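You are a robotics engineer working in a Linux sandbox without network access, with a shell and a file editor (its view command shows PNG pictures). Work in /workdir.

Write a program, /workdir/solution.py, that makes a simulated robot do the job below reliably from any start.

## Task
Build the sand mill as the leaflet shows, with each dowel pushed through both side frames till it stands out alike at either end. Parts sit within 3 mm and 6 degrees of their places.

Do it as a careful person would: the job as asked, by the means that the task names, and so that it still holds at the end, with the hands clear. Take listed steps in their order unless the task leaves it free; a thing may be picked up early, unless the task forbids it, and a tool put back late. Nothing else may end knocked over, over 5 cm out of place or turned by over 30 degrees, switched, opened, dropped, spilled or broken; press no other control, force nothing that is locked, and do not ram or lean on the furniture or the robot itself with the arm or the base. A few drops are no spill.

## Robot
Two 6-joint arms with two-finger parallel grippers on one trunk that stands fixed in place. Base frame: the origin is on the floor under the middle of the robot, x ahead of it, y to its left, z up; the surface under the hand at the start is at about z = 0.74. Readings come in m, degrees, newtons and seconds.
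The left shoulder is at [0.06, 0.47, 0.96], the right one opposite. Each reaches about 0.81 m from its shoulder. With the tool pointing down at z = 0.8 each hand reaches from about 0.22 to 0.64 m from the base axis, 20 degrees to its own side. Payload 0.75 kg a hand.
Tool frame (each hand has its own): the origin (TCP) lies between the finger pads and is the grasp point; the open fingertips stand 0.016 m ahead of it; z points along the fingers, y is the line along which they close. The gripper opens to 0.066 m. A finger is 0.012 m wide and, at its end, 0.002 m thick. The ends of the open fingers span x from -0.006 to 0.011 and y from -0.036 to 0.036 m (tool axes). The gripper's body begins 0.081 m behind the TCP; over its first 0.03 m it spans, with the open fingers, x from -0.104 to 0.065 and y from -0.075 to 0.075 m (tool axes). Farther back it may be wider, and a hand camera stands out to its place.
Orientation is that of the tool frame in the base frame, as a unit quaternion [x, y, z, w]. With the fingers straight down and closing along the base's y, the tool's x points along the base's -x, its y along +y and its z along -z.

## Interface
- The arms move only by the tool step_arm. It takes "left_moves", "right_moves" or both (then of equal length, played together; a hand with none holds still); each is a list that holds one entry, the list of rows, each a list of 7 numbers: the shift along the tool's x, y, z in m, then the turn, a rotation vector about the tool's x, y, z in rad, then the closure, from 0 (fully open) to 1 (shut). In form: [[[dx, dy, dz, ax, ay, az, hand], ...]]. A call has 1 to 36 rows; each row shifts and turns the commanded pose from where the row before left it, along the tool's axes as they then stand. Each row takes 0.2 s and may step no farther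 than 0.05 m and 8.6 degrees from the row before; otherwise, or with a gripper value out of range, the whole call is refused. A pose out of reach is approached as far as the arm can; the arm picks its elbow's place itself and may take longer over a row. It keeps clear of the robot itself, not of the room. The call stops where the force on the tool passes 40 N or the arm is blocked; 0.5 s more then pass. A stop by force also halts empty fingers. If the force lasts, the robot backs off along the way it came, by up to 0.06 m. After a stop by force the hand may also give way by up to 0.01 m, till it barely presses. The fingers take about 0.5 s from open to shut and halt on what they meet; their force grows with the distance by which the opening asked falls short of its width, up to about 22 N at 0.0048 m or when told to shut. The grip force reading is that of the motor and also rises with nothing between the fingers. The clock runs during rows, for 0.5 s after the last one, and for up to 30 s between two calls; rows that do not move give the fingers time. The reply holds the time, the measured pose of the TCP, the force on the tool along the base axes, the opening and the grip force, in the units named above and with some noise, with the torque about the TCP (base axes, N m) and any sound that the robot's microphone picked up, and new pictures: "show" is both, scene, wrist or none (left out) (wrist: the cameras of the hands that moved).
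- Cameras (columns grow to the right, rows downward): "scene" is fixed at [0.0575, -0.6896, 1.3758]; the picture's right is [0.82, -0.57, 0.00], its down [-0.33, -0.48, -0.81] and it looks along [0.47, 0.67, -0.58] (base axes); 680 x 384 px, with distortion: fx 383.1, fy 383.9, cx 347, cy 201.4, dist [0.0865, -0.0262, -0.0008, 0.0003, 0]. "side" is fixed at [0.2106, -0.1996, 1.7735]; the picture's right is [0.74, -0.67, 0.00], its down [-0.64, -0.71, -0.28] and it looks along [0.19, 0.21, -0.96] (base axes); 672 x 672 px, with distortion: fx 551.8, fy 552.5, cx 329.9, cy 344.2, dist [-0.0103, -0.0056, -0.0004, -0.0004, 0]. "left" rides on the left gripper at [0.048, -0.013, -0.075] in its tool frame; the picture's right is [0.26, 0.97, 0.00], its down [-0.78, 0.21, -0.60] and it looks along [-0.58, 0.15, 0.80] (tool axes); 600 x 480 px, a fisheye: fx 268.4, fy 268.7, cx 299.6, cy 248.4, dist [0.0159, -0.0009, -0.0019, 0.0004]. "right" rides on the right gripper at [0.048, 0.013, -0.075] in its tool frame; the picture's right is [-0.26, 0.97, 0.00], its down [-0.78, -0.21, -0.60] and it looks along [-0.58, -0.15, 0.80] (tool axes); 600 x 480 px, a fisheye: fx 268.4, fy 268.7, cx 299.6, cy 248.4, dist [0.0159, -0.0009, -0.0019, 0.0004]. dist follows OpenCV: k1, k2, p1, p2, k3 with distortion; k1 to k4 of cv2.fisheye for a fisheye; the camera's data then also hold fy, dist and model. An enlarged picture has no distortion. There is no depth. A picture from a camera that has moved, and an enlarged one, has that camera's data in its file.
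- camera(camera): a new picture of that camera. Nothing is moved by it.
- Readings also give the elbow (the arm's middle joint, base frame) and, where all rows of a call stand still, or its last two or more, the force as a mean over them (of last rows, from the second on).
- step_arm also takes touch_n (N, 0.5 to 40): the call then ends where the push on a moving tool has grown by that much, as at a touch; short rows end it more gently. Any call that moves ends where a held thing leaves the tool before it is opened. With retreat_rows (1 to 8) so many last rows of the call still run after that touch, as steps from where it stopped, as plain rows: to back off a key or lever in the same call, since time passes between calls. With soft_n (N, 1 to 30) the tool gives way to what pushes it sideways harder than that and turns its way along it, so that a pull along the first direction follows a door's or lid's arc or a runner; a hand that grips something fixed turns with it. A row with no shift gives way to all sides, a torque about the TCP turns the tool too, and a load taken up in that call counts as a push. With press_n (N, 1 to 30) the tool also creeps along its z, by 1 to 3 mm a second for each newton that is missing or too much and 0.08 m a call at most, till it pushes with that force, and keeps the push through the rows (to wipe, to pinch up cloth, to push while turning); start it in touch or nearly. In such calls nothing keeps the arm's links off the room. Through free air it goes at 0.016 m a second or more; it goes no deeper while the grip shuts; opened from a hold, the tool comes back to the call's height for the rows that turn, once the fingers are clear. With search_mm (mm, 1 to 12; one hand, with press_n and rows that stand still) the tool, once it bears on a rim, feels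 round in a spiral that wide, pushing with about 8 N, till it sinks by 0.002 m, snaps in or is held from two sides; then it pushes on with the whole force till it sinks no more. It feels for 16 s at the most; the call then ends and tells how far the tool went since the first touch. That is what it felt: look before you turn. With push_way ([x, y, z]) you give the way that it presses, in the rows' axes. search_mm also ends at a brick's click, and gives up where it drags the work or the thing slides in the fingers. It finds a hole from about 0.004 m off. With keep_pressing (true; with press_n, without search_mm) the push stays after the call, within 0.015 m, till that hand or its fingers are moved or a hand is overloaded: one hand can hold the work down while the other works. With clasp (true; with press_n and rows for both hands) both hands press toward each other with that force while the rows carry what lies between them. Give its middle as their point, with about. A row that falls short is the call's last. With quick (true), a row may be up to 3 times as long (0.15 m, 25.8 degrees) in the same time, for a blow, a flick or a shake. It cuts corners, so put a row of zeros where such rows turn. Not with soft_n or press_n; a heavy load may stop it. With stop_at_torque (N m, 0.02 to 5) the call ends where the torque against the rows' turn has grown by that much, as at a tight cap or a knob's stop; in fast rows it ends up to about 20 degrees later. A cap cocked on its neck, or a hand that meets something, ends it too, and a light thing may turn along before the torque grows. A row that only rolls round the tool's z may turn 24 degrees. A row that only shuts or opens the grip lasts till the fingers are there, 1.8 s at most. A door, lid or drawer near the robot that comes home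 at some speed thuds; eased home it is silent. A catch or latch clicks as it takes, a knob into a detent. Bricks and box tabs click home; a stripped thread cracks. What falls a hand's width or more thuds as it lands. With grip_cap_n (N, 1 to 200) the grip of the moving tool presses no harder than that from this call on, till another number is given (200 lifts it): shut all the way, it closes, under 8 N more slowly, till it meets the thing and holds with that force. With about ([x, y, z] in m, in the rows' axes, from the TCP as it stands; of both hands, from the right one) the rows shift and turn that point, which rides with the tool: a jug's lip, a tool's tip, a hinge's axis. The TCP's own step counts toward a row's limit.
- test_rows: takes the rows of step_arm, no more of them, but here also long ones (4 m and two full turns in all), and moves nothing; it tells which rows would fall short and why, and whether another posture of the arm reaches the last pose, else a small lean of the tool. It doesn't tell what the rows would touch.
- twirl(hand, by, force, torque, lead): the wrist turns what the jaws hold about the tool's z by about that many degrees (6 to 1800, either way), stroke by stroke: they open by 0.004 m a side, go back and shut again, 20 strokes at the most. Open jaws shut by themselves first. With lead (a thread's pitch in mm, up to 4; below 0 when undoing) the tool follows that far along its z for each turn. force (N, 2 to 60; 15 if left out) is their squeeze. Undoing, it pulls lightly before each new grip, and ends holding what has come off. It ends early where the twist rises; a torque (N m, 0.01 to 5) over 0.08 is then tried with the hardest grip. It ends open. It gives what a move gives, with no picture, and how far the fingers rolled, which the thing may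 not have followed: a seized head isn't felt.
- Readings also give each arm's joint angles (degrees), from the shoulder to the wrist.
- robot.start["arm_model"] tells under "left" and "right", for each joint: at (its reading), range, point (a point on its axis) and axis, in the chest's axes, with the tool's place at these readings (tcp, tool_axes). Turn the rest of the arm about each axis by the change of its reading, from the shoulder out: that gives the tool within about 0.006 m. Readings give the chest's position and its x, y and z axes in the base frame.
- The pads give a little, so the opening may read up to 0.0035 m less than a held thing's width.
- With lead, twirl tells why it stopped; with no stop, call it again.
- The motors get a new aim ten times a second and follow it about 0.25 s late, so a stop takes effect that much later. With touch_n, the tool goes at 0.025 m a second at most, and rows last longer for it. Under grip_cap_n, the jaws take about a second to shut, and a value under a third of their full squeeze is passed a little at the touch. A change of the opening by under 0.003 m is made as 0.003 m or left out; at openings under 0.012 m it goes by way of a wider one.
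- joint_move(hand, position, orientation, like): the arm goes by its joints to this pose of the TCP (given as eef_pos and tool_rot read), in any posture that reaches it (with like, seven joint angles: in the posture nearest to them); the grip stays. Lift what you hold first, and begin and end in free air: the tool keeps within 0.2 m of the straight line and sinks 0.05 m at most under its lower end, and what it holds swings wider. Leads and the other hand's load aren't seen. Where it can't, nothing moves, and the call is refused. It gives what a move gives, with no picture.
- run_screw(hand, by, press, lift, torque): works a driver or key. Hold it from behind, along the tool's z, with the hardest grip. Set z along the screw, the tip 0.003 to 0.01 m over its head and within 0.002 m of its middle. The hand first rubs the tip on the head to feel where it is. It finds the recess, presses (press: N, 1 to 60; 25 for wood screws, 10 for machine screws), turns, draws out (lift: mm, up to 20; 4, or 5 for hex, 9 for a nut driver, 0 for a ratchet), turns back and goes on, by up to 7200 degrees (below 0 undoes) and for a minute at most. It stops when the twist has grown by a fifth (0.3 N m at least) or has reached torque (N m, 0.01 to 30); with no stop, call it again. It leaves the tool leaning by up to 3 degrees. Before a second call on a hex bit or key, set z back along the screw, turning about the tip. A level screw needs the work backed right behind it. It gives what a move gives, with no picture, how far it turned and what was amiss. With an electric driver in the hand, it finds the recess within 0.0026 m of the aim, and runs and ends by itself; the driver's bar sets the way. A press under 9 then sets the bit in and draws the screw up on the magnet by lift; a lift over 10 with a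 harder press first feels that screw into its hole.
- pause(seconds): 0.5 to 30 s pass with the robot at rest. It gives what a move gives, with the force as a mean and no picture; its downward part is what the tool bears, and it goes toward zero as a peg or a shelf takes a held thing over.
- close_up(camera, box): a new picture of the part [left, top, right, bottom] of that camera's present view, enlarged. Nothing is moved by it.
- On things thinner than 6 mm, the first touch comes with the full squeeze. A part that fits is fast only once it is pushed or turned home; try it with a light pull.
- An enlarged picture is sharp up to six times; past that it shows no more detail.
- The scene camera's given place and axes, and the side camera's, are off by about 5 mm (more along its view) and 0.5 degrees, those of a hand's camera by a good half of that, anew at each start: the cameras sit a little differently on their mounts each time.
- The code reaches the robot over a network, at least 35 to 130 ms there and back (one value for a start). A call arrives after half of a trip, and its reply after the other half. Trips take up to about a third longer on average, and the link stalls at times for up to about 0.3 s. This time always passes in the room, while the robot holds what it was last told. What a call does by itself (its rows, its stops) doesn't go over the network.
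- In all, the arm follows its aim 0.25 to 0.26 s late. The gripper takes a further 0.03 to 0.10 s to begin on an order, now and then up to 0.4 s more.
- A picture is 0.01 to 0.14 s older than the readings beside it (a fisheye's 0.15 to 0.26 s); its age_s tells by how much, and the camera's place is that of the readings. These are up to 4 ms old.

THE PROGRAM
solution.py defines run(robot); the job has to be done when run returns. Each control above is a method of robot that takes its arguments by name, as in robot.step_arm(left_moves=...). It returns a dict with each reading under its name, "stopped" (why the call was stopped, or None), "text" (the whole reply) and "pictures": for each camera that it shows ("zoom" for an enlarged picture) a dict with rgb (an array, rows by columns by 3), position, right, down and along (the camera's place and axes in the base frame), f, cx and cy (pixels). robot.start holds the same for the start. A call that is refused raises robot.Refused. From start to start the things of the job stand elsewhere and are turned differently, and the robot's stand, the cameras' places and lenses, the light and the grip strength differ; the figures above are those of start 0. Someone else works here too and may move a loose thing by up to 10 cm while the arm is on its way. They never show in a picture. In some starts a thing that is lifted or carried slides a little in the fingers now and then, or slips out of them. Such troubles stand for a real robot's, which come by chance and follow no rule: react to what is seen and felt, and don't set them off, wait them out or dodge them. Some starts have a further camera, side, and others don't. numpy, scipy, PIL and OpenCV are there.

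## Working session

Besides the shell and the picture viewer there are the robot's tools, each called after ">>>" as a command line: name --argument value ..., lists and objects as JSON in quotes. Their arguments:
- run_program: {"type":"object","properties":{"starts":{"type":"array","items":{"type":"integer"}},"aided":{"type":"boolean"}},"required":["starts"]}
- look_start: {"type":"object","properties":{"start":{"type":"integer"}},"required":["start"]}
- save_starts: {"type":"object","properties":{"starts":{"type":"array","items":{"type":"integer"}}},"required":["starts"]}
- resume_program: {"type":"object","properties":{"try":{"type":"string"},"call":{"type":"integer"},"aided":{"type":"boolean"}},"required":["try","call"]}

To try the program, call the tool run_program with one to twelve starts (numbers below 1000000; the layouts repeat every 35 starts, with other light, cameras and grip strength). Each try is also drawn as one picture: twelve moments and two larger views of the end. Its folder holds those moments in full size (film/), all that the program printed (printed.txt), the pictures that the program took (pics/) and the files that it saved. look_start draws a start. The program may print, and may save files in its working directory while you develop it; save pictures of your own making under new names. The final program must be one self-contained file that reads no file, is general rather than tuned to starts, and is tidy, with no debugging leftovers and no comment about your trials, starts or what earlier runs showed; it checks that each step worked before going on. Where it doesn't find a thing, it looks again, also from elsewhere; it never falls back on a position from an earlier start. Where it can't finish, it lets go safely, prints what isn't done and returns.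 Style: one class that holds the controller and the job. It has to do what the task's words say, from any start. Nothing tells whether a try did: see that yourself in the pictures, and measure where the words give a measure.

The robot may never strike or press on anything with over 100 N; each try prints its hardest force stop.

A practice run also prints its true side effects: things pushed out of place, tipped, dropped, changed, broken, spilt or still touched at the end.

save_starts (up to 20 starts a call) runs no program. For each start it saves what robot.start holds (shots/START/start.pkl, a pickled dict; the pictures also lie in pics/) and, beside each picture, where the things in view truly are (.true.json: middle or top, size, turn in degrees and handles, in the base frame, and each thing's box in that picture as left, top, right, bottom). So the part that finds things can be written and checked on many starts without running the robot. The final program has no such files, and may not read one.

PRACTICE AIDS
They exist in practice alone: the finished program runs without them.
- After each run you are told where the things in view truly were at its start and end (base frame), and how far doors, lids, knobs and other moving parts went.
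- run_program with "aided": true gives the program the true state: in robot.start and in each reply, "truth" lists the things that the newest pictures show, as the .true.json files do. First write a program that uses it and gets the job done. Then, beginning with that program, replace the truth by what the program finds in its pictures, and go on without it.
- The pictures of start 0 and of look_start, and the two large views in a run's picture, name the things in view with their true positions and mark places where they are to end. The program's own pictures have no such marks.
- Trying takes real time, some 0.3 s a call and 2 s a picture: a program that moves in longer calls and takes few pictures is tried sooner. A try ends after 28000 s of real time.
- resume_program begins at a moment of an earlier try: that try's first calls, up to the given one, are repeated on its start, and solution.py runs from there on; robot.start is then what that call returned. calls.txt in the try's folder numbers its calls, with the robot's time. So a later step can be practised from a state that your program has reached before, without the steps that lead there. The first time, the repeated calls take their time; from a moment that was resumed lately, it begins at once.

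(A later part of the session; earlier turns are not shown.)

```bash
cd /workdir && sed -n 300,560p src/i_job.py; cat src/k_run.py
```

```text
        self.line_up(holder, waiting, -Z, 62, self.mill())
        self.advance(holder, lambda: shift(z=26) @ waiting(), 14)
        self.line(pusher, self.bring(pusher, goal() @ shift(y=-88)), 0.3)
        self.loosen(wheel, self.slip(wheel, 1, 2))
        for eye in (pusher, holder):
            self.look(eye, *self.mill(), wheel, at=self.place(wheel)[:3, 3])
        if not self.advance(holder, waiting, 40):
            raise Setback(f"the {wheel} wheel didn't go in")
        self.centre(holder, goal)
        self.enter(pusher, goal)
        self.centre(holder, goal)
        self.push_home(pusher)
        self.settle()

    def sweep(self, hand, way, length):
        """The room that a hand needs to go on that way for so many millimetres, twisting what it holds."""
        axes = self.place(self.held(hand) or hand)
        swings = axes @ about(1, [-SWINGS[0], SWINGS[0]] if self.held(hand) else [0]) @ inv(axes)
        return [shape for share, swing in product((0.5, 1), swings)
                for shape in hand_shapes(hand, pose(share * length * MM * way) @ swing @ self.place(hand), 24)]

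    def push_home(self, hand):
        """Twists the held dowel through both frames; above the deck, the fingertips push it the last bit.
        A wheel is held till the dowel lies in both frames: let go sooner, it would cock and clamp the dowel."""
        name, other = self.held(hand), OTHER[hand]
        way, short = self.fitted[name]()[:3, 1], SHORT * ("deck" in self.fitted)
        if self.held(other):
            if not self.feed(hand, lambda: 6.5 - self.depth(name, 1), 2):
                raise Setback(f"the {name} doesn't go through")
            self.let_go(other, "base", 110)
            self.brace(other, way, name, self.sweep(hand, way, self.to_go(name)))
            self.track(hand)
        if not self.feed(hand, lambda: self.to_go(name) - short, 0.7):
            raise Setback(f"the {name} doesn't go home")
        status(self)
        self.let_go(hand, "base", 25)
        self.jostled(0.7, 1)
        self.loosen(name, spread((0.3, 1.5, 0.3), 0.5))
        if short:
            self.nudge(name, [hand], braced=True)
        else:
            self.unbrace(other, way)

    def resume(self, dowel):
        """Takes hold again of a dowel that is only part of the way in, and pushes it home."""
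        target, left = self.fitted[dowel], abs(self.to_go(dowel))
        turns = symmetries("dowel", 5)
        turns = turns[turns[:, 1, 1] * self.to_go(dowel) > 0]
        way, tools = (target() @ turns[0])[:3, 1], target() @ turns @ PUSHING
        costs = {hand: self.efforts(hand, tools, 10, 0, self.obstacles(but=[dowel]), left * MM * way) for hand in HANDS}
        hand = min(HANDS, key=lambda h: costs[h].min())
        if np.isinf(costs[hand].min()):
            raise Setback(f"the end of the {dowel} is out of reach")
        roll = turns[costs[hand].argmin()]
        turn = nearest(symmetries("dowel", 5), inv(self.place(dowel)) @ target() @ roll)
        self.grip(hand, dowel, 0, turn @ HOLDS["dowel"]["tool"][0])
        self.fitted[dowel] = lambda: target() @ roll
        self.line(hand, self.bring(hand, self.aligned(dowel, target() @ roll @ shift(y=-left))), 0.12, False)
        wheel = dict(zip(self.dowels, WHEELS)).get(dowel)
        if wheel is None or self.depth(dowel, 1) > 3 and wheel in self.fitted:
            self.brace(OTHER[hand], way, dowel, self.sweep(hand, way, left))
        elif wheel in self.fitted:
            self.catch(OTHER[hand], wheel, target(), self.sweep(hand, way, left - 18))
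        else:
            self.pull_out(hand)
            raise Setback(f"the {dowel} has missed its wheel")
        self.track(hand)
        self.push_home(hand)

    def catch(self, hand, wheel, target, keep_clear):
        """Takes hold again of a wheel that hangs on its dowel."""
        self.add(wheel, "base", inv(self.place("base")) @ self.aligned(wheel, target), spread((1, 2, 1), (2, 15, 2)))
        grasps = symmetries(wheel, 5) @ HOLDS[wheel]["tool"][0]
        tools, boxes = self.place(wheel) @ grasps, self.obstacles(but=[wheel], more=keep_clear)
        costs = self.efforts(hand, tools, 38, self.scatter(hand, tools), boxes, 0.06 * Z)
        if np.isinf(costs.min()):
            raise Setback(f"the {wheel} wheel is hard to get at")
        tool = tools[costs.argmin()]
        above = self.joints(hand, tool @ shift(z=-np.arange(110, 59, -10)))
        self.set_opening(hand, FULL_OPENING)
        self.go(hand, above[np.isfinite(strain(above)).argmax()], False)
        self.look(hand, *self.mill(), wheel, at=target[:3, 3])
        self.grip(hand, wheel, 0, nearest(grasps, inv(self.place(wheel)) @ tool))

    def lean(self, frame):
        return (inv(self.place("base")) @ self.place(frame))[1, 2] / DEG

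    def worst_lean(self):
        return max(map(self.lean, self.frames), key=abs) if {*NAMES["frame"]} <= {*self.fitted} else 0

    def worst_dowel(self):
        """How many millimetres the dowel is off its place that is the farthest off, and its name."""
        return max(((abs(self.to_go(name)), name) for name in self.dowels if name in self.fitted), default=(0, None))

    def vagueness(self, name):
        """How far, in millimetres, a fitted part's ends may be from where they are thought to be in the mill."""
        kind = self.kind[name]
        scale = np.repeat([1, norm(SHAPES[kind]["points"]).max()], 3)
        if HOLDS[kind]["axis"] is not None:
            scale[3 + HOLDS[kind]["axis"]] = 0
        return np.sqrt((np.diag(self.doubt(name, "base")) * scale ** 2).max()) / MM

    def examine(self, *names):
        """Measures fitted parts against the base, from new places as long as one of them is in doubt."""
        for hand in HANDS:
            self.look(hand, "base", *names)
        for hand in HANDS * 2 + (None,):
            for name in {*names} & {*self.dowels}:
                self.thread(name)
            vague = [name for name in names if self.vagueness(name) > 0.8]
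            say('   vague',[(n,round(self.vagueness(n),2)) for n in names])
            if not vague:
                return
            if hand is None:
                raise Setback(f"the {vague[0]} isn't where it was put", vague[0])
            self.watch(hand, apply(self.place(vague[0]), SHAPES[self.kind[vague[0]]]["points"]).mean(0), ["base", *vague])
            self.look(hand, "base", *names, close=True)

    def brace_plan(self, hand, way, watched=None, keep_clear=()):
        """The cost, the tool's pose on the base, and the opening with which a hand would brace the mill."""
        base = self.place("base")
        tools, openings, cost = BRACES["deck" in self.fitted]
        tools = about(2, 180 * (way @ base[:3, 1] < 0)) @ tools
        beside = self.beside(way) @ base @ tools
        cost = self.efforts(hand, beside, openings - SLACK, cost, self.obstacles(more=keep_clear), 0 * Z)
        cost += 0.3 * np.nan_to_num(np.abs(self.joints(hand, beside) - self.q[hand]).max(1))
        for k in np.flatnonzero(np.isfinite(cost)) if watched else ():
            gap = self.gaps(hand, self.joints(hand, beside[k]), boxes_of(keep_clear), openings[k])
            cost[k] += 4 * max(1 - gap / 0.04, 0) ** 2 - 0.4 * self.insight(hand, beside[k], watched)
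        return cost.min(), tools[cost.argmin()], openings[cost.argmin()]

    def beside(self, way):
        """The shift that takes bracing fingers clear of frames which lean that way."""
        lean = max(self.lean(name) * np.sign(way @ self.place("base")[:3, 1]) for name in self.frames)
        return pose((5 * MM + 0.16 * DEG * (lean if "deck" in self.fitted else max(lean, 0))) * way)

    def brace(self, hand, way, watched=None, keep_clear=(), beyond=0):
        """Stands the frames upright and holds them against a push that way: leaning, they would clamp a dowel.
        Frames that a dowel keeps splayed come parallel if they are pushed some millimetres beyond, to their stops."""
        cost, tool, opening = self.brace_plan(hand, way, watched, keep_clear)
        if np.isinf(cost):
            raise Setback(f"the {hand} hand can't steady the frames")
        if not watched:
            self.clear_for(hand, self.place("base") @ tool @ shift(z=[0, -45]), opening)
        self.set_opening(hand, opening)
        self.go(hand, self.joints(hand, self.beside(way) @ self.place("base") @ tool @ shift(z=-45)), not watched)
        self.look(hand, *self.mill())
        for back in (18, 0):
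            self.line(hand, self.beside(way) @ self.place("base") @ tool @ shift(z=-back), 0.3)
        if beyond:
            self.line(hand, pose(-beyond * MM * way) @ self.place("base") @ tool, 0.1, False)
        self.line(hand, self.place("base") @ tool, 0.1, False)
        self.stand_firm(hand, self.place("base") @ tool)
        self.jostled(0.4, 2.5)
        for name in self.frames:
            change = self.lean(name) + beyond / 2.6 * np.sign(way @ self.place("base")[:3, 1])
            if change * way @ self.place("base")[:3, 1] > 0:
                self.assume(self.rates(name, "base")[3:4], [change * DEG], DEG)
        self.look(hand, *self.mill())
        say('   braced',mmdeg(inv(self.place("base") @ tool)@self.place(hand)),'lean',[round(self.lean(f),1) for f in self.frames])

    def unbrace(self, hand, way):
        self.line(hand, pose(4 * MM * way) @ self.place(hand) @ shift(z=-3), 0.15)
        self.draw_back(hand, 45)
        self.jostled(0.3, 1.5)

    def nudge(self, dowel, hands=HANDS, braced=False):
        """Pushes a dowel by its end, with shut fingertips, till it stands out alike. Gripped, it would bind."""
        target, sign = self.fitted[dowel], np.sign(self.to_go(dowel))
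        way, turns = sign * target()[:3, 1], symmetries("dowel", 5)
        tips = (turns[turns[:, 1, 1] * sign > 0, None] @ FINGERTIPS).reshape(-1, 4, 4)

        def tool(to_go, tip):
            return pose(-to_go * MM * way) @ target() @ tip

        def left():
            return sign * self.to_go(dowel)

        costs = {hand: self.efforts(hand, tool(0, tips), -SLACK, 0, self.obstacles(but=[dowel]), (left() + 15) * MM * way)
                 + np.nan_to_num(np.abs(self.joints(hand, tool(0, tips)) - self.q[hand]).max(1)) * (4 if braced else 0.3)
                 for hand in hands}
        hand = min(hands, key=lambda h: costs[h].min())
        if np.isinf(costs[hand].min()):
            raise Setback(f"the end of the {dowel} is out of reach")
        tip, mates = tips[costs[hand].argmin()], ["base", *self.frames, dowel]
        self.set_opening(hand, 0)
        self.go(hand, self.joints(hand, tool(left() + 15, tip)), not braced)
        if not braced:
            self.brace(OTHER[hand], way, dowel, self.sweep(hand, way, left() + 15))
        for eye in (OTHER[hand], hand):
            self.look(eye, *mates, at=apply(self.place(dowel), np.zeros(3)) if eye != hand else None)
        self.trim(hand, tool(left() + 4, tip), 1.0)
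        for _ in range(10):
            say('   nudge left',left(),mmdeg(inv(tool(left(),tip))@self.place(hand)),'lean',[round(self.lean(f),1) for f in self.frames],self.reply[hand+'_ft_force'])
            if left() < 0.7:
                break
            self.line(hand, tool(max(left() - 8, 0.25 * left() - 0.5), tip), 0.1, False)
            pushed = max((self.place(hand) - tool(left(), tip))[:3, 3] @ way, 0)
            self.local[dowel] = inv(self.place("base")) @ pose(pushed * way) @ self.place(dowel)
            self.jostled(0.4, 0.7)
            self.loosen(dowel, spread((0.2, 1, 0.2), 0.2))
            for eye in (OTHER[hand], hand):
                self.look(eye, *mates)
        self.line(hand, tool(20, tip), 0.3)
        self.unbrace(OTHER[hand], way)

    def settle(self):
        """Sees to it that the frames stand upright and the dowels stand out alike."""
        for attempt in range(10):
            self.examine(*(name for name in self.fitted if name in (*self.frames, *self.dowels, "deck")))
            status(self)
            off, dowel = self.worst_dowel()
            if off > 23 or off > 4 and attempt % 4 == 3:
                self.resume(dowel)
            elif abs(self.worst_lean()) > 1.3:
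                way = np.sign(self.worst_lean()) * self.place("base")[:3, 1]
                hand = min(HANDS, key=lambda h: self.brace_plan(h, way)[0])
                splayed = dowel and np.ptp([self.lean(name) for name in self.frames]) > 1.5 and attempt % 3 == 1
                self.brace(hand, way, beyond=8 if splayed and "deck" not in self.fitted else 0)
                self.unbrace(hand, way)
            elif off > 1.7:
                self.nudge(dowel)
            else:
                return
        raise Setback("the mill doesn't come straight")

    def pin(self, dowel, hole):
        """Pushes a dowel through the tabs above the deck."""
        def target():
            return self.across_frames(*HOLES[hole])

        self.empty_hands(but=dowel)
        self.clear_site()
        _, hand, way, _ = self.push_plan(self.place("base"), hole, HANDS, self.obstacles(but=[dowel]))
        if hand is None:
            raise Setback(f"there is no room to push the {dowel} in")
        self.fetch(dowel, self.first_hold(dowel, target(), 0.1 * way, [hand]))
        rolls, costs = self.turn_costs(hand, target(), 0.1 * way)
        roll = rolls[np.argmin(costs + 10 * ((target() @ rolls)[:, :3, 1] @ way < 0))]
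        tools = self.bring(hand, target() @ roll @ shift(y=[0, -50, -100]))
        self.clear_for(hand, tools, None)
        self.go(hand, self.joints(hand, tools[2]))
        self.check_hold(hand)
        way = (target() @ roll)[:3, 1]
        self.brace(OTHER[hand], way, "deck", self.sweep(hand, way, 100))
        self.enter(hand, lambda: target() @ roll)
        self.push_home(hand)
        self.settle()

    def assemble(self):
        """Does the steps of the leaflet that are still to do."""
        if self.missing(*HOLDS):
            self.survey()
        if not (self.fitted or self.dowels and np.allclose(self.site, self.place("base"), atol=0.03)):
            self.empty_hands(but="base")
            self.place_base()
            back = inv(self.place("base"))
            self.frames = sorted(NAMES["frame"], key=lambda name: self.place(name)[0, 3])
            self.dowels = sorted(NAMES["dowel"], key=lambda name: norm((back @ self.place(name))[:3, 3]))
            self.first_side = np.sign((back @ self.place(self.frames[0]))[1, 3])

        def on(part, x=0, y=0, z=0):
            return lambda: self.place(part) @ shift(x, y, z)

        steps = [(self.seat, "tray", on("base", z=-12), 12, ["base"], "base"),
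                 (self.seat, self.frames[0], on("base", y=25 * self.first_side), 11, ["base"], "base"),
                 (self.seat, self.frames[1], on("base", y=-25 * self.first_side), 11, ["base"], "base"),
                 (self.axle, self.dowels[0], "low axle", "yellow"),
                 (self.axle, self.dowels[1], "high axle", "red"),
                 (self.seat, "deck", lambda: self.across_frames(0, 140), 27, self.frames, "base"),
                 (self.pin, self.dowels[2], "low pin"),
                 (self.pin, self.dowels[3], "high pin"),
                 (self.seat, "hopper", on("deck", -14, 0, -6), 12, ["deck"], "deck"),
                 (self.seat, "sieve", on("hopper", z=37), 7, ["deck", "hopper"], "hopper")]
        for step, name, *details in steps:
            if name not in self.fitted:
                step(name, *details)
        self.check_seat("hopper", "sieve")

    # ------------------------------------------------------------ setbacks

    def withdraw(self, hand):
        """Takes a hand out of a narrow place, the way that it came."""
        name = self.held(hand)
        if name in self.fitted and name in self.dowels and self.depth(name, 1) < 2:
            wheel = dict(zip(self.dowels, WHEELS)).get(name)
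            if wheel not in self.fitted or self.parent[wheel] in HANDS:
                self.pull_out(hand)
        if name in self.fitted:
            return self.let_go(hand, "base", 30 if name in self.dowels else 110)
        if name is None:
            if self.closure[hand] == 1:
                self.set_opening(hand, self.opening[hand] + SLACK, 3)
            way = -self.place(hand)[:3, 2]
        elif name in self.dowels and self.gaps(hand, self.q[hand], boxes_of([(SITE, self.place("base"))])) < -0.04:
            way = -self.place(name)[:3, 1]
        else:
            way = Z
        tools = pose(np.arange(0, 0.121, 0.01)[:, None] * way) @ self.place(hand)
        q = self.joints(hand, tools)
        reach = np.isfinite(q).all(1).cumprod().sum()
        gaps = self.gaps(hand, q[:reach], self.obstacles(hand)).clip(max=0.015)
        if gaps.argmax():
            self.line(hand, tools[gaps.argmax()], 0.15, False)

    def empty_hands(self, but=None):
        """Sets down what the hands hold: properly if that can be done, else just as it is."""
        for hand in HANDS:
            name = self.held(hand)
            try:
                if name not in (None, but):
                    self.put_aside(name, self.holder if name in WHEELS else None)
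            except Setback:
                if self.dropped(hand) or self.parent[name] not in HANDS:
                    raise
                self.lay_down(self.parent[name])
                self.find(name)

    def dropped(self, hand):
        """Whether the part that a hand should hold is gone."""
        return bool(self.held(hand)) and self.opening[hand] < min(self.gripped[hand] / 3, 2)

    def recover(self, suspects, again):
        """After a setback: frees the hands, and finds out where everything is."""
        self.adrift, self.firm = {*HANDS}, set()
        self.take(self.robot.pause(seconds=1.0))
        self.lost.update(name for name in suspects if name in self.kind and self.parent[name] not in HANDS)
        for hand in filter(self.dropped, HANDS):
            name = self.held(hand)
            self.attach(name, "base" if name in self.fitted else None)
            self.loosen(name, self.jolt(name))
            if name not in self.fitted:
                self.local[name][2, 3] = TABLE_TOP
                self.lost.add(name)
        for hand in sorted(HANDS, key=lambda hand: self.held(hand) not in self.dowels):
            self.withdraw(hand)
        for hand in HANDS:
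            name = self.held(hand)
            if name in suspects:
                self.loosen(name, self.jolt(name))
                if not self.held(OTHER[hand]) and self.watch(OTHER[hand], self.place(name)[:3, 3], [name]):
                    self.look(OTHER[hand], name)
                again |= self.look(hand, name)[0] is False
        if self.fitted:
            self.jostled(2, 2)
        off, dowel = self.worst_dowel()
        if off > 23:
            self.loosen(dowel, spread(3, 6))
            self.thread(dowel)
        self.find_lost()
        if again or off > 3 or abs(self.worst_lean()) > 2:
            self.empty_hands()
        if not self.missing(*HOLDS) and not any(map(self.held, HANDS)):
            self.review()
            self.settle()

    def find_lost(self):
        while self.lost:
            name = min(self.lost)
            self.find(name)
            self.lost.discard(name)

    def build(self):
        """Builds the mill, and takes the work up again after setbacks. True if it is done."""
        setbacks = []
        while sum(done == len(self.fitted) for done, _ in setbacks) < 8 and len(setbacks) < 25:
            try:
                if setbacks:
                    self.recover(setbacks[-1][1][1:], setbacks.count(setbacks[-1]) > 1)
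                self.assemble()
                return True
            except (Setback, self.robot.Refused) as error:
                print("Setback:", error.args[0])
                say('SETBACK',error.args,[f.name for f in traceback.extract_tb(error.__traceback__)][1:])
                setbacks.append((len(self.fitted), error.args))
            except Failure as error:
                print("Giving up:", error)
                break
        return False

    def finish(self):
        """Sets down what the hands still hold, and takes them out of the way."""
        for step in (*(partial(self.withdraw, hand) for hand in HANDS), self.empty_hands,
                     *(partial(self.step_aside, hand) for hand in HANDS)):
            try:
                step()
            except (Setback, Failure, self.robot.Refused) as error:
                print("While clearing away:", error.args[0])


def run(robot):
    mill = SandMill(robot)
    done = mill.build()
    mill.finish()
    if not done:
        parts = [name for kind in HOLDS for name in NAMES.get(kind, [kind]) if name not in ("base", *mill.fitted)]
        print("Not done:", ", ".join(parts) or "the last check of the mill")
```

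```bash
cd /workdir && cat src/d_arm.py src/d_holds.py src/h_site.py
```

```text
# ---------------------------------------------------------------- the arms

HANDS = ("left", "right")
OTHER = {"left": "right", "right": "left"}
SIDE = {"left": 1, "right": -1}
JOINT_SIGNS = {"left": np.array([-1, 1, 1, -1, 1, -1]), "right": np.ones(6)}
# The range that is used: inside the stops, and clear of a straight elbow and a straight wrist.
JOINT_LOW = np.array([-100, -99, 22, -170, 15, -170]) * DEG
JOINT_HIGH = np.array([100, 66, 170, 170, 121, 170]) * DEG
UPPER_ARM, FOREARM, HAND = np.array([0.05955, 0, 0.3]), 0.3, 0.1997
FULL_OPENING = 66
PARKED = {hand: np.array([15 * SIDE[hand], -45, 115, 0, 75, 0]) * DEG for hand in HANDS}
COMPLIANCE = np.array([0.2, 0.165, 0.143, 0.5, 0.5, 0.5]) * DEG


def chain(q):
    """Each joint's axes, the elbow, the wrist and the tool's pose, all seen from the shoulder."""
    turns = [spin(2, q[..., 0])]
    for joint, axis in enumerate((1, 1, 2, 1, 2), 1):
        turns.append(turns[-1] @ spin(axis, q[..., joint]))
    elbow = turns[1] @ UPPER_ARM
    wrist = elbow + FOREARM * turns[2][..., 2]
    return turns, elbow, wrist, pose(wrist + HAND * turns[5][..., 2], turns[5])


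def forward(q):
    return chain(q)[3]


def jacobian(q):
    """How the tool moves, in its own axes, with each joint."""
    turns, elbow, wrist, T = chain(q)
    axes = np.array([turn[:, axis] for turn, axis in zip(turns, (2, 1, 1, 2, 1, 2))])
    levers = T[:3, 3] - np.array([0 * elbow, 0 * elbow, elbow, wrist, wrist, wrist])
    return np.c_[np.cross(axes, levers) @ T[:3, :3], axes @ T[:3, :3]].T


def backward(T):
    """The posture for a pose of the tool; not a number where the arm is too short."""
    wrist = T[..., :3, 3] - HAND * T[..., :3, 2]
    upper, kink = norm(UPPER_ARM), np.arctan2(UPPER_ARM[0], UPPER_ARM[2])
    cosine = (norm(wrist) ** 2 - upper ** 2 - FOREARM ** 2) / (2 * upper * FOREARM)
    bend = np.arccos(np.where(np.abs(cosine) < 1, cosine, np.nan))
    waist = np.arctan2(wrist[..., 1], wrist[..., 0])
    shoulder = (np.arctan2(norm(wrist[..., :2]), wrist[..., 2]) - kink
                - np.arctan2(FOREARM * np.sin(bend), upper + FOREARM * np.cos(bend)))
    M = spin(1, -shoulder - bend - kink) @ spin(2, -waist) @ T[..., :3, :3]
    return np.stack([waist, shoulder, bend + kink, np.arctan2(M[..., 1, 2], M[..., 0, 2]),
                     np.arccos(np.clip(M[..., 2, 2], -1, 1)), np.arctan2(M[..., 2, 1], -M[..., 2, 0])], -1)


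def wrist_reach(q):
    """How far the wrist is ahead of the waist's axis; right over it, the waist's angle would be undefined."""
    return UPPER_ARM[0] * np.cos(q[..., 1]) + UPPER_ARM[2] * np.sin(q[..., 1]) + FOREARM * np.sin(q[..., 1] + q[..., 2])


def strain(q):
    """A cost that grows toward the ends of the joints' range; infinite beyond them."""
    room = np.minimum(q - JOINT_LOW, JOINT_HIGH - q) / (np.array([20, 12, 25, 25, 20, 25]) * DEG)
    room[..., 0] = np.minimum(room[..., 0], (wrist_reach(q) - 0.07) / 0.04)
    room = np.nan_to_num(room, nan=-1)
    return np.where(room.min(-1) < 0, np.inf, (np.maximum(1 - room, 0) ** 2).sum(-1))


def aims_for(q, way):
    """The poses to ask for, so that the soft joints, which sag and stick, come to these postures going that way."""
    turns, elbow, wrist, T = chain(q)
    weights = ((elbow / 2, 7.8, 2), ((elbow + wrist) / 2, 6.9, 4), (0.55 * wrist + 0.45 * T[..., :3, 3], 7.8, 6))
    torque = np.zeros(q.shape)
    for joint, (axis, pivot) in enumerate(((1, 0), (1, elbow), (2, wrist), (1, wrist)), 1):
        for place, weight, joints in weights:
            if joint < joints:
                torque[..., joint] -= weight * np.cross(turns[joint][..., axis], place - pivot)[..., 2]
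    friction = (np.abs(torque) * [0, 0.118, 0.11, 0, 0, 0] + [0.16, -0.02, 0, 0.1, 0.17, 0.12]) * DEG
    return forward(q - torque * COMPLIANCE + way * friction)


def finger_section(depth):
    """Across a finger, that many millimetres behind its tip: x from and to, y from and to."""
    half, middle = np.interp(depth, (0, 66, 74), (5.5, 27.5, 19)), np.interp(depth, (0, 66), (3.5, 0.5))
    return middle - half, middle + half, 0.1 * min(depth, 66), np.interp(depth, (0, 49, 66), (2, 23.6, 25.5))


def finger_balls():
    balls = []
    for depth in (1.5, 5, 10, 16, 24, 34, 46, 60, 76):
        x0, x1, y0, y1 = finger_section(depth)
        radius = (y1 - y0) / 2
        count = 1 + int(np.ceil((x1 - x0 - 2 * radius) / (radius + 4)))
        balls += [(x, y0 + radius, 16 - depth, radius) for x in np.linspace(x0 + radius, x1 - radius, count)]
    return np.array(balls)


def finger_shape(sign):
    depths = (0, 20, 49, 66, 88)
    return shape([], [np.vstack([block(*finger_section(d), 16 - d, 16 - d) for d in ends]) * [1, sign, 1]
                      for ends in zip(depths, depths[1:])])


def palm_shape(sign):
    return shape([], [block(-20, 20, -75, 75, -100, -73), block(47, 66, -10 - 13 * sign, 10 - 13 * sign, -95, -75),
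                      block(-104, -55, -21, 21, -133, -90), block(-55, 0, -15, 15, -135, -105),
                      block(-30, 30, -32, 32, -220, -100)])


FINGER_BALLS = finger_balls()
FINGERS = {sign: finger_shape(sign) for sign in (1, -1)}
PALMS = {hand: palm_shape(SIDE[hand]) for hand in HANDS}
LINK = shape([], [block(-30, 45, -35, 35, -20, 300)])
FURNITURE = shape([], [block(100, 1100, -900, 900, 700, 740), block(-200, 172, -620, 620, 770, 835),
                       block(-40, 140, 380, 560, 835, 1000), block(-40, 140, -560, -380, 835, 1000)])
SITE = shape([], [block(-132, 132, -86, 86, -18, 170)])
UNKNOWN = shape([], [block(200, 1100, -900, 900, 500, 740)])


def hand_balls(hand, opening):
    """Balls (x, y, z, radius; tool axes, metres) that fill the gripper, opened that many millimetres."""
    finger = FINGER_BALLS + [0, opening / 2, 0, 0]
    palm = [(x, y, -87, 16) for x in (-7, 7) for y in np.linspace(-62, 62, 7)]
    palm += [(x, y, z, 14) for x in (-91, -68) for y in (-9, 9) for z in (-103, -120)]
    palm += [(56, -13 * SIDE[hand], -85, 16), (33, 0, -88, 9), (-40, 0, -122, 17)]
    palm += [(0, 0, z, 36) for z in (-128, -165, -200)]
    return np.vstack([finger, finger * [1, -1, 1, 1], palm]) * MM


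def box_gaps(points, boxes):
    """The distance of each point from the nearest of the boxes (negative inside)."""
    poses, sizes = boxes
    flat = points.reshape(-1, 3).astype(np.float32)
    low, high = flat.min(0), flat.max(0)
    reach = (np.abs(poses[:, :3, :3]) @ sizes[:, :3, None])[..., 0] + 0.08
    near = ((poses[:, :3, 3] + reach > low) & (poses[:, :3, 3] - reach < high)).all(1)
    gaps = np.full(len(flat), 0.08, np.float32)
    for back, (a, b, c, radius) in zip(inv(poses[near]).astype(np.float32), sizes[near].astype(np.float32)):
        x, y, z = np.abs(back[:3, :3] @ flat.T + back[:3, 3:])
        x, y, z = x - (a - radius), y - (b - radius), z - c
        side = np.hypot(np.maximum(x, 0), np.maximum(y, 0)) + np.minimum(np.maximum(x, y), 0) - radius
        np.minimum(gaps, np.hypot(np.maximum(side, 0), np.maximum(z, 0)) + np.minimum(np.maximum(side, z), 0), gaps)
    return gaps.reshape(points.shape[:-1])


def boxes_of(shapes):
    return np.concatenate([T @ form["boxes"] for form, T in shapes]), np.concatenate([form["sizes"] for form, _ in shapes])


def joined(*boxes):
    return tuple(map(np.concatenate, zip(*boxes)))


def hand_shapes(hand, tool, opening):
    return [*((FINGERS[s], tool @ shift(y=s * opening / 2)) for s in (1, -1)), (PALMS[hand], tool)]


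def pace(path, speed=1.0):
    """The running length of a path of postures, in rows at that share of the full speed."""
    T = forward(path)
    steps = np.maximum(norm(np.diff(T[:, :3, 3], axis=0)) / 0.036, np.abs(np.diff(path, axis=0)).max(1) / (8 * DEG))
    steps = np.maximum(steps, norm(log(inv(T[:-1]) @ T[1:])[:, 3:]) / (7 * DEG))
    return np.r_[0, np.cumsum(steps)] / speed


def resample(path, lengths, at):
    return np.stack([np.interp(at, lengths, joint) for joint in path.T], -1)


def between(a, b, count):
    return a + np.linspace(0, 1, count)[:, None] * (b - a)


def straight(A, B, count):
    """Poses along the straight line from A to B."""
    share = np.linspace(0, 1, count)[:, None]
    turn = Rotation.from_rotvec(share * log(inv(A) @ B)[3:]).as_matrix()
    return pose(A[:3, 3] + share * (B - A)[:3, 3], A[:3, :3] @ turn)


def pointing(azimuth, tilt, roll):
    """The tool leaning from straight down toward an azimuth; at roll 0 its camera is on the upper side."""
    return about(2, azimuth) @ about(1, -np.asarray(tilt)) @ about(0, 180) @ about(2, roll)


def backing(tool, line):
    """The vector along that line which leads back from the tool."""
    return line * -np.sign(tool[..., :3, 2] @ line)[..., None]


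# ---------------------------------------------------------------- ways to hold the parts

SLACK = 14


def pinches(points, closing, way, width, bite, tilts, cost=0.0, rolls=(0, 180)):
    """Holds that close along an axis on one of these points. The fingers come along the given way, or
    tilted about that axis, and their tips reach past the point by the bite."""
    axes = pose(turn=np.column_stack([np.cross(closing, way), closing, way]))
    pad = np.array([3.5, 0, 16 - bite])
    return [(shift(*point) @ axes @ about(1, tilt) @ about(2, roll) @ shift(*-pad), width, pad * MM, cost)
            for point in points for tilt in tilts for roll in rolls]


def hold_set(kind, holds, axis=None, flip=None):
    """Keeps the holds in which the hand is clear of the part. A round part has an axis; flip is an axis
    about which half a turn leaves the part as it was."""
    own = boxes_of([(SHAPES[kind], np.eye(4))])
    kept = []
    for hold in holds:
        balls = hand_balls("left", min(hold[1] + SLACK, FULL_OPENING))
        if (box_gaps(apply(hold[0], balls[:, :3]), own) - balls[:, 3]).min() > 1.5 * MM:
            kept.append(hold)
    return dict(zip(("tool", "width", "pad", "cost"), map(np.array, zip(*kept))), axis=axis, flip=flip)


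def symmetries(kind, step=10):
    holds = HOLDS[kind]
    turns = np.eye(4)[None] if holds["axis"] is None else about(holds["axis"], np.arange(0, 360, step))
    return turns if holds["flip"] is None else np.concatenate([turns, turns @ about(holds["flip"], 180)])


def wheel_holds(kind):
    return hold_set(kind, pinches([(0, 0, 22)], Y, -Z, 38, 6, [0], rolls=[0])
                    + pinches([(0, -16, 0)], X, Y, 56, 8, (0, 20, 40), 1), axis=1, flip=2)


def cup_holds(kind, height, bite):
    return hold_set(kind, pinches([(0, 0, height)], X, -Z, 54, bite, range(0, 181, 15)), axis=2)


# The dowel's first hold is the one that it is pushed in with: at its very end, the camera facing its tip.
HOLDS = {
    "base": hold_set("base", pinches([(0, 37.8, -5)], Y, -Z, 36.4, 4, range(-45, 46, 15))
                     + pinches([(-25, 37.8, -5), (25, 37.8, -5)], Y, -Z, 36.4, 4, range(-45, 46, 15), 1.5)
                     + pinches([(78.3, 0, -5)], X, -Z, 47.4, 4, range(-45, 46, 15), 1.5), flip=2),
    "tray": hold_set("tray", pinches([(0, 0, 21.5)], Y, -Z, 38, 4.5, range(-60, 61, 15))
                     + pinches([(-32, 0, 21), (32, 0, 21)], Y, -Z, 38, 5, range(-60, 61, 30), 1)
                     + pinches([(52.7, 0, 23)], X, -Z, 2.6, 5, range(-45, 46, 15), 2)
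                     + pinches([(-32, 0, 8), (32, 0, 8)], Y, Z, 38, 5, (-30, 0, 30), 1)
                     + pinches([(-32, 16, 13.5), (32, 16, 13.5)], Z, -Y, 27, 5, (-30, 0, 30), 1), flip=2),
    "frame": hold_set("frame", pinches([(-10, 0, 90)], Y, -Z, 6, 8, range(-30, 46, 15))
                      + pinches([(-42, 0, 92), (10, 0, 52)], Y, -Z, 6, 8, range(-30, 46, 15), 1)
                      + pinches([(-74, 0, 120), (74, 0, 120), (-74, 0, 60), (74, 0, 60)], Y, -Z, 6, 8, range(-90, 91, 45), 2)
                      + [hold for way in (Y, -Y) for hold in pinches([(5, 0, 51.5)], Z, way, 31, 1.5, (-20, 0, 20), 5)
                         + pinches([(74, 0, 90)], X, way, 32, 1.5, (-20, 0, 20), 6)]),
    "deck": hold_set("deck", pinches([(0, 0, 3)], Y, -Z, 54, 6, range(-45, 46, 15))
                     + pinches([(-25, 0, 3), (25, 0, 3)], Y, -Z, 54, 6, range(-45, 46, 15), 1)
                     + pinches([(-14, 22, 3), (-14, -22, 3)], Y, -Z, 10.5, 4, (-20, 0, 20), 2)
                     + [hold for way in (Z, -Z) for hold in
                        pinches([(-28, 0, 3), (0, 0, 3), (28, 0, 3)], Y, way, 54, 1.5, (0,), 4)]),
    "dowel": hold_set("dowel", pinches([(0, -40.5, 0)], X, -Z, 10, 6.5, [57], rolls=[0])
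                      + pinches([(0, 12, 0)], X, -Z, 10, 5, range(-30, 31, 15), 0.3)
                      + pinches([(0, 40, 0)], X, -Z, 10, 5, range(-30, 31, 15), 0.6)
                      + pinches([(0, 25, 0)], X, -Z, 10, 3, range(-30, 31, 15), 1), axis=1, flip=2),
    "yellow": wheel_holds("yellow"), "red": wheel_holds("red"),
    "hopper": cup_holds("hopper", 36, 6), "sieve": cup_holds("sieve", 14, 4)}
# The poses of the tool whose shut fingertips touch the middle of a dowel's end.
FINGERTIPS = shift(y=-48) @ pose(turn=HOLDS["dowel"]["tool"][0, :3, :3]) @ about(1, [0, -20, -10, 10]) @ shift(-8, 0, -16)
# Above the deck, there is room to grip a dowel till it is so many millimetres short of its place.
SHORT = 5
PUSHING = shift(y=-SHORT) @ HOLDS["dowel"]["tool"][0]
# A dowel is twisted to and fro by so many degrees as it is pushed; by less where there is no room.
SWINGS = (12, 9, 6)
# A wheel waits for its dowel so many millimetres off the middle, its hub close behind the nearer frame.
HUB_REACH = 1.5
# How a frame moves as it leans by one degree in its slots.
LEANING = adjoint(shift(z=-6)) @ np.r_[0, 0, 0, X * DEG]


def straddles(xs, middle, height, opening):
    """Braces from above with open fingers: the tool's pose on the base, for a push along its y; the opening; a cost."""
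    return [(shift(x, middle, height) @ about(1, tilt) @ about(0, 180) @ about(2, roll) @ shift(-3.5, 0, -16), opening, 0)
            for x in xs for tilt in range(-30, 31, 15) for roll in (0, 180)]


def props():
    """Braces with shut fingertips against the posts of the far frame."""
    tools = pointing(*np.array(np.meshgrid((-130, -110, -90, -70, -50), (60, 80), (0, 90, 180, 270))).reshape(3, -1))
    foremost = apply(tools, block(-5.5, 5.5, -2, 2, 0, 0))[..., 1].min(1)
    return [(shift(x, 28 - y, 116) @ tool @ shift(-3.5, 0, -16), 0, 2) for x in (-74, 74) for tool, y in zip(tools, foremost)]


# Bare frames are held by two tabs, each with one finger; once the deck joins them, one touch holds both.
BRACES = {decked: [np.array(column) for column in zip(*braces)] for decked, braces in (
    (False, straddles((-74, 74), 6, 157, 45.6)), (True, straddles((-35, 0, 35), -5.3, 139, FULL_OPENING) + props()))}

    # ------------------------------------------------------------ the building site

    def at_hand(self, wheel, hand):
        """Whether that hand can pick the wheel up by its discs, as it has to be held in the mill."""
        value = {hand: np.where(np.arange(len(HOLDS[wheel]["cost"])) == 0, 0, np.inf)}
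        return self.best_grasp(wheel, value, [hand])[0] < 5

    def push_plan(self, site, hole, hands, boxes):
        """The best way to push a dowel into that hole with the base at that pose, while the other hand braces:
        the cost, the pushing hand, the way that it pushes, and the room that both hands need."""
        braces, openings, extra = BRACES["pin" in hole]
        best = (np.inf, None, None, [])
        for hand, turn in product(hands, about(2, [0, 180])):
            way = (site @ turn)[:3, 1]
            tools = site @ shift(HOLES[hole][0], 0, HOLES[hole][1]) @ turn @ about(1, range(0, 360, 15)) @ PUSHING
            costs = self.efforts(hand, tools, 10, self.scatter(hand, tools) / 2, boxes, 0.1 * way)
            cost, tool = np.sort(costs)[:2].mean(), tools[costs.argmin()]
            if cost < best[0]:
                room = [shape for back in (0, 0.035, 0.07, 0.1) for shape in hand_shapes(hand, pose(-back * way) @ tool, 24)]
                tools = site @ turn @ shift(y=5) @ braces
                costs = self.efforts(OTHER[hand], tools, openings - SLACK, extra, joined(boxes, boxes_of(room)), 0 * Z)
                room += hand_shapes(OTHER[hand], tools[costs.argmin()], openings[costs.argmin()])
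                best = min(best, (cost + np.sort(costs)[:2].mean() / 2, hand, way, room), key=lambda plan: plan[0])
        return best

    def site_cost(self, site, holder, boxes, limit):
        """How hard the dowels are to put in with the base at that pose, and the room that the hands need for it."""
        total, room = 0, []
        for hole, (x, z) in HOLES.items():
            cost, _, _, shapes = self.push_plan(site, hole, [OTHER[holder]] if "axle" in hole else HANDS, boxes)
            if "axle" in hole:
                tools = site @ shift(x, 0, z) @ symmetries("red") @ HOLDS["red"]["tool"][0]
                cost += np.sort(self.efforts(holder, tools, 38, self.scatter(holder, tools), boxes, 0.1 * Z))[:2].mean()
            total, room = total + cost, room + shapes
            if total > limit:
                break
        return total, room

    def choose_site(self):
        """The pose for the base at which both hands can work well, with the least to be moved out of the way."""
        x, y, turn = np.meshgrid(np.arange(280, 481, 15), np.arange(-180, 181, 15), np.arange(0, 360, 15))
        sites = np.concatenate([self.place("base") @ about(2, [0, 180]),
                                shift(x.ravel(), y.ravel(), TABLE_TOP / MM + 18) @ about(2, turn.ravel())])
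        fixed = self.things(["base", *self.standing()])
        rim = apply(sites, np.array([(x, y, -12) for x in range(-100, 101, 25) for y in (-55, 0, 55)]) * MM)
        gap = box_gaps(rim, boxes_of(fixed)).min(1)
        extra = 3 + 3 * np.maximum(1 - gap / 0.06, 0) ** 2
        extra[:2] -= 3
        extra[2:][((gap < 0.015) | ~within(self.table, rim, 0.005).all(1))[2:]] = np.inf
        for name in self.standing():
            extra += 1.5 * (box_gaps(rim, boxes_of([(SHAPES[name], self.place(name))])).min(1) < 0.04)
        sites, extra = sites[np.isfinite(extra)], extra[np.isfinite(extra)]

        def ease(hand, hole, tools, care):
            tools = (sites @ shift(HOLES[hole][0], 0, HOLES[hole][1]))[:, None] @ tools
            return (strain(self.joints(hand, tools)) + 0.6 * (1 + tools[..., 2, 2]) + care * self.scatter(hand, tools)).min(1)

        ends = (about(2, [[0], [180]]) @ about(1, range(-45, 46, 15)) @ PUSHING).reshape(-1, 4, 4)
        tops = (about(2, [[0], [180]]) @ about(1, range(-30, 31, 15)) @ HOLDS["red"]["tool"][0]).reshape(-1, 4, 4)
        extra = np.array([extra + sum(2 * (not self.at_hand(wheel, holder)) for wheel in WHEELS) for holder in HANDS])
        bounds = extra + [sum(ease(holder, hole, tops, 1) + ease(OTHER[holder], hole, ends, 0.5)
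                              for hole in ("low axle", "high axle")) for holder in HANDS]
        best, tried = (np.inf, None, None, None), 0
        for h, k in zip(*np.unravel_index(np.argsort(bounds, None), bounds.shape)):
            if bounds[h, k] + 0.7 > best[0] or (tried > 300 and best[0] < bounds[h, k] + 8):
                break
            mill = [(SHAPES["base"], sites[k]), *((SHAPES["frame"], sites[k] @ shift(y=y)) for y in (-25, 25))]
            poses, sizes = boxes_of([(SHAPES[self.kind[name]], self.place(name)) for name in self.kind
                                     if name not in ("base", *self.standing(), *NAMES["frame"])] + [(FURNITURE, np.eye(4))])
            boxes = joined((poses, sizes + 8 * MM * (sizes > 0)), boxes_of(mill))
            cost, room = self.site_cost(sites[k], HANDS[h], boxes, best[0] - extra[h, k])
            tried += 1
            if cost + extra[h, k] < best[0]:
                best = (cost + extra[h, k], sites[k], HANDS[h], room)
        say('SITE',round(best[0],1),best[1] is not None and mmdeg(best[1])[[0,1,5]],best[2],'tried',tried,'of',np.isfinite(bounds).sum())
        if best[1] is None:
            raise Setback("there is no room to build the mill")
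        _, self.site, self.holder, room = best
        self.reserved = [*room, (SITE, self.site)]
        self.orient_base(self.site)

    def clear_site(self):
        """Moves the parts aside that stand where the mill or the hands will be."""
        for name in self.standing():
            if box_gaps(apply(self.place(name), SHAPES[name]["points"]), boxes_of(self.reserved)).min() < 0.01:
                self.put_aside(name, self.holder if name in WHEELS else None)

    def place_base(self):
        for _ in range(4):
            if self.parent["base"] is None:
                self.choose_site()
                self.clear_site()
                if np.allclose(self.site, self.place("base"), atol=0.01):
                    return
                self.review()
                self.clear_site()
            x, y, turn = np.array(np.meshgrid((0, -8, 8), (0, -8, 8), (0, -5, 5))).reshape(3, -1)
            self.move("base", self.site @ shift(x, y) @ about(2, turn), 0.3 * (np.abs(x) + np.abs(y) + np.abs(turn)))
        raise Setback("the base doesn't come to a good place")
```

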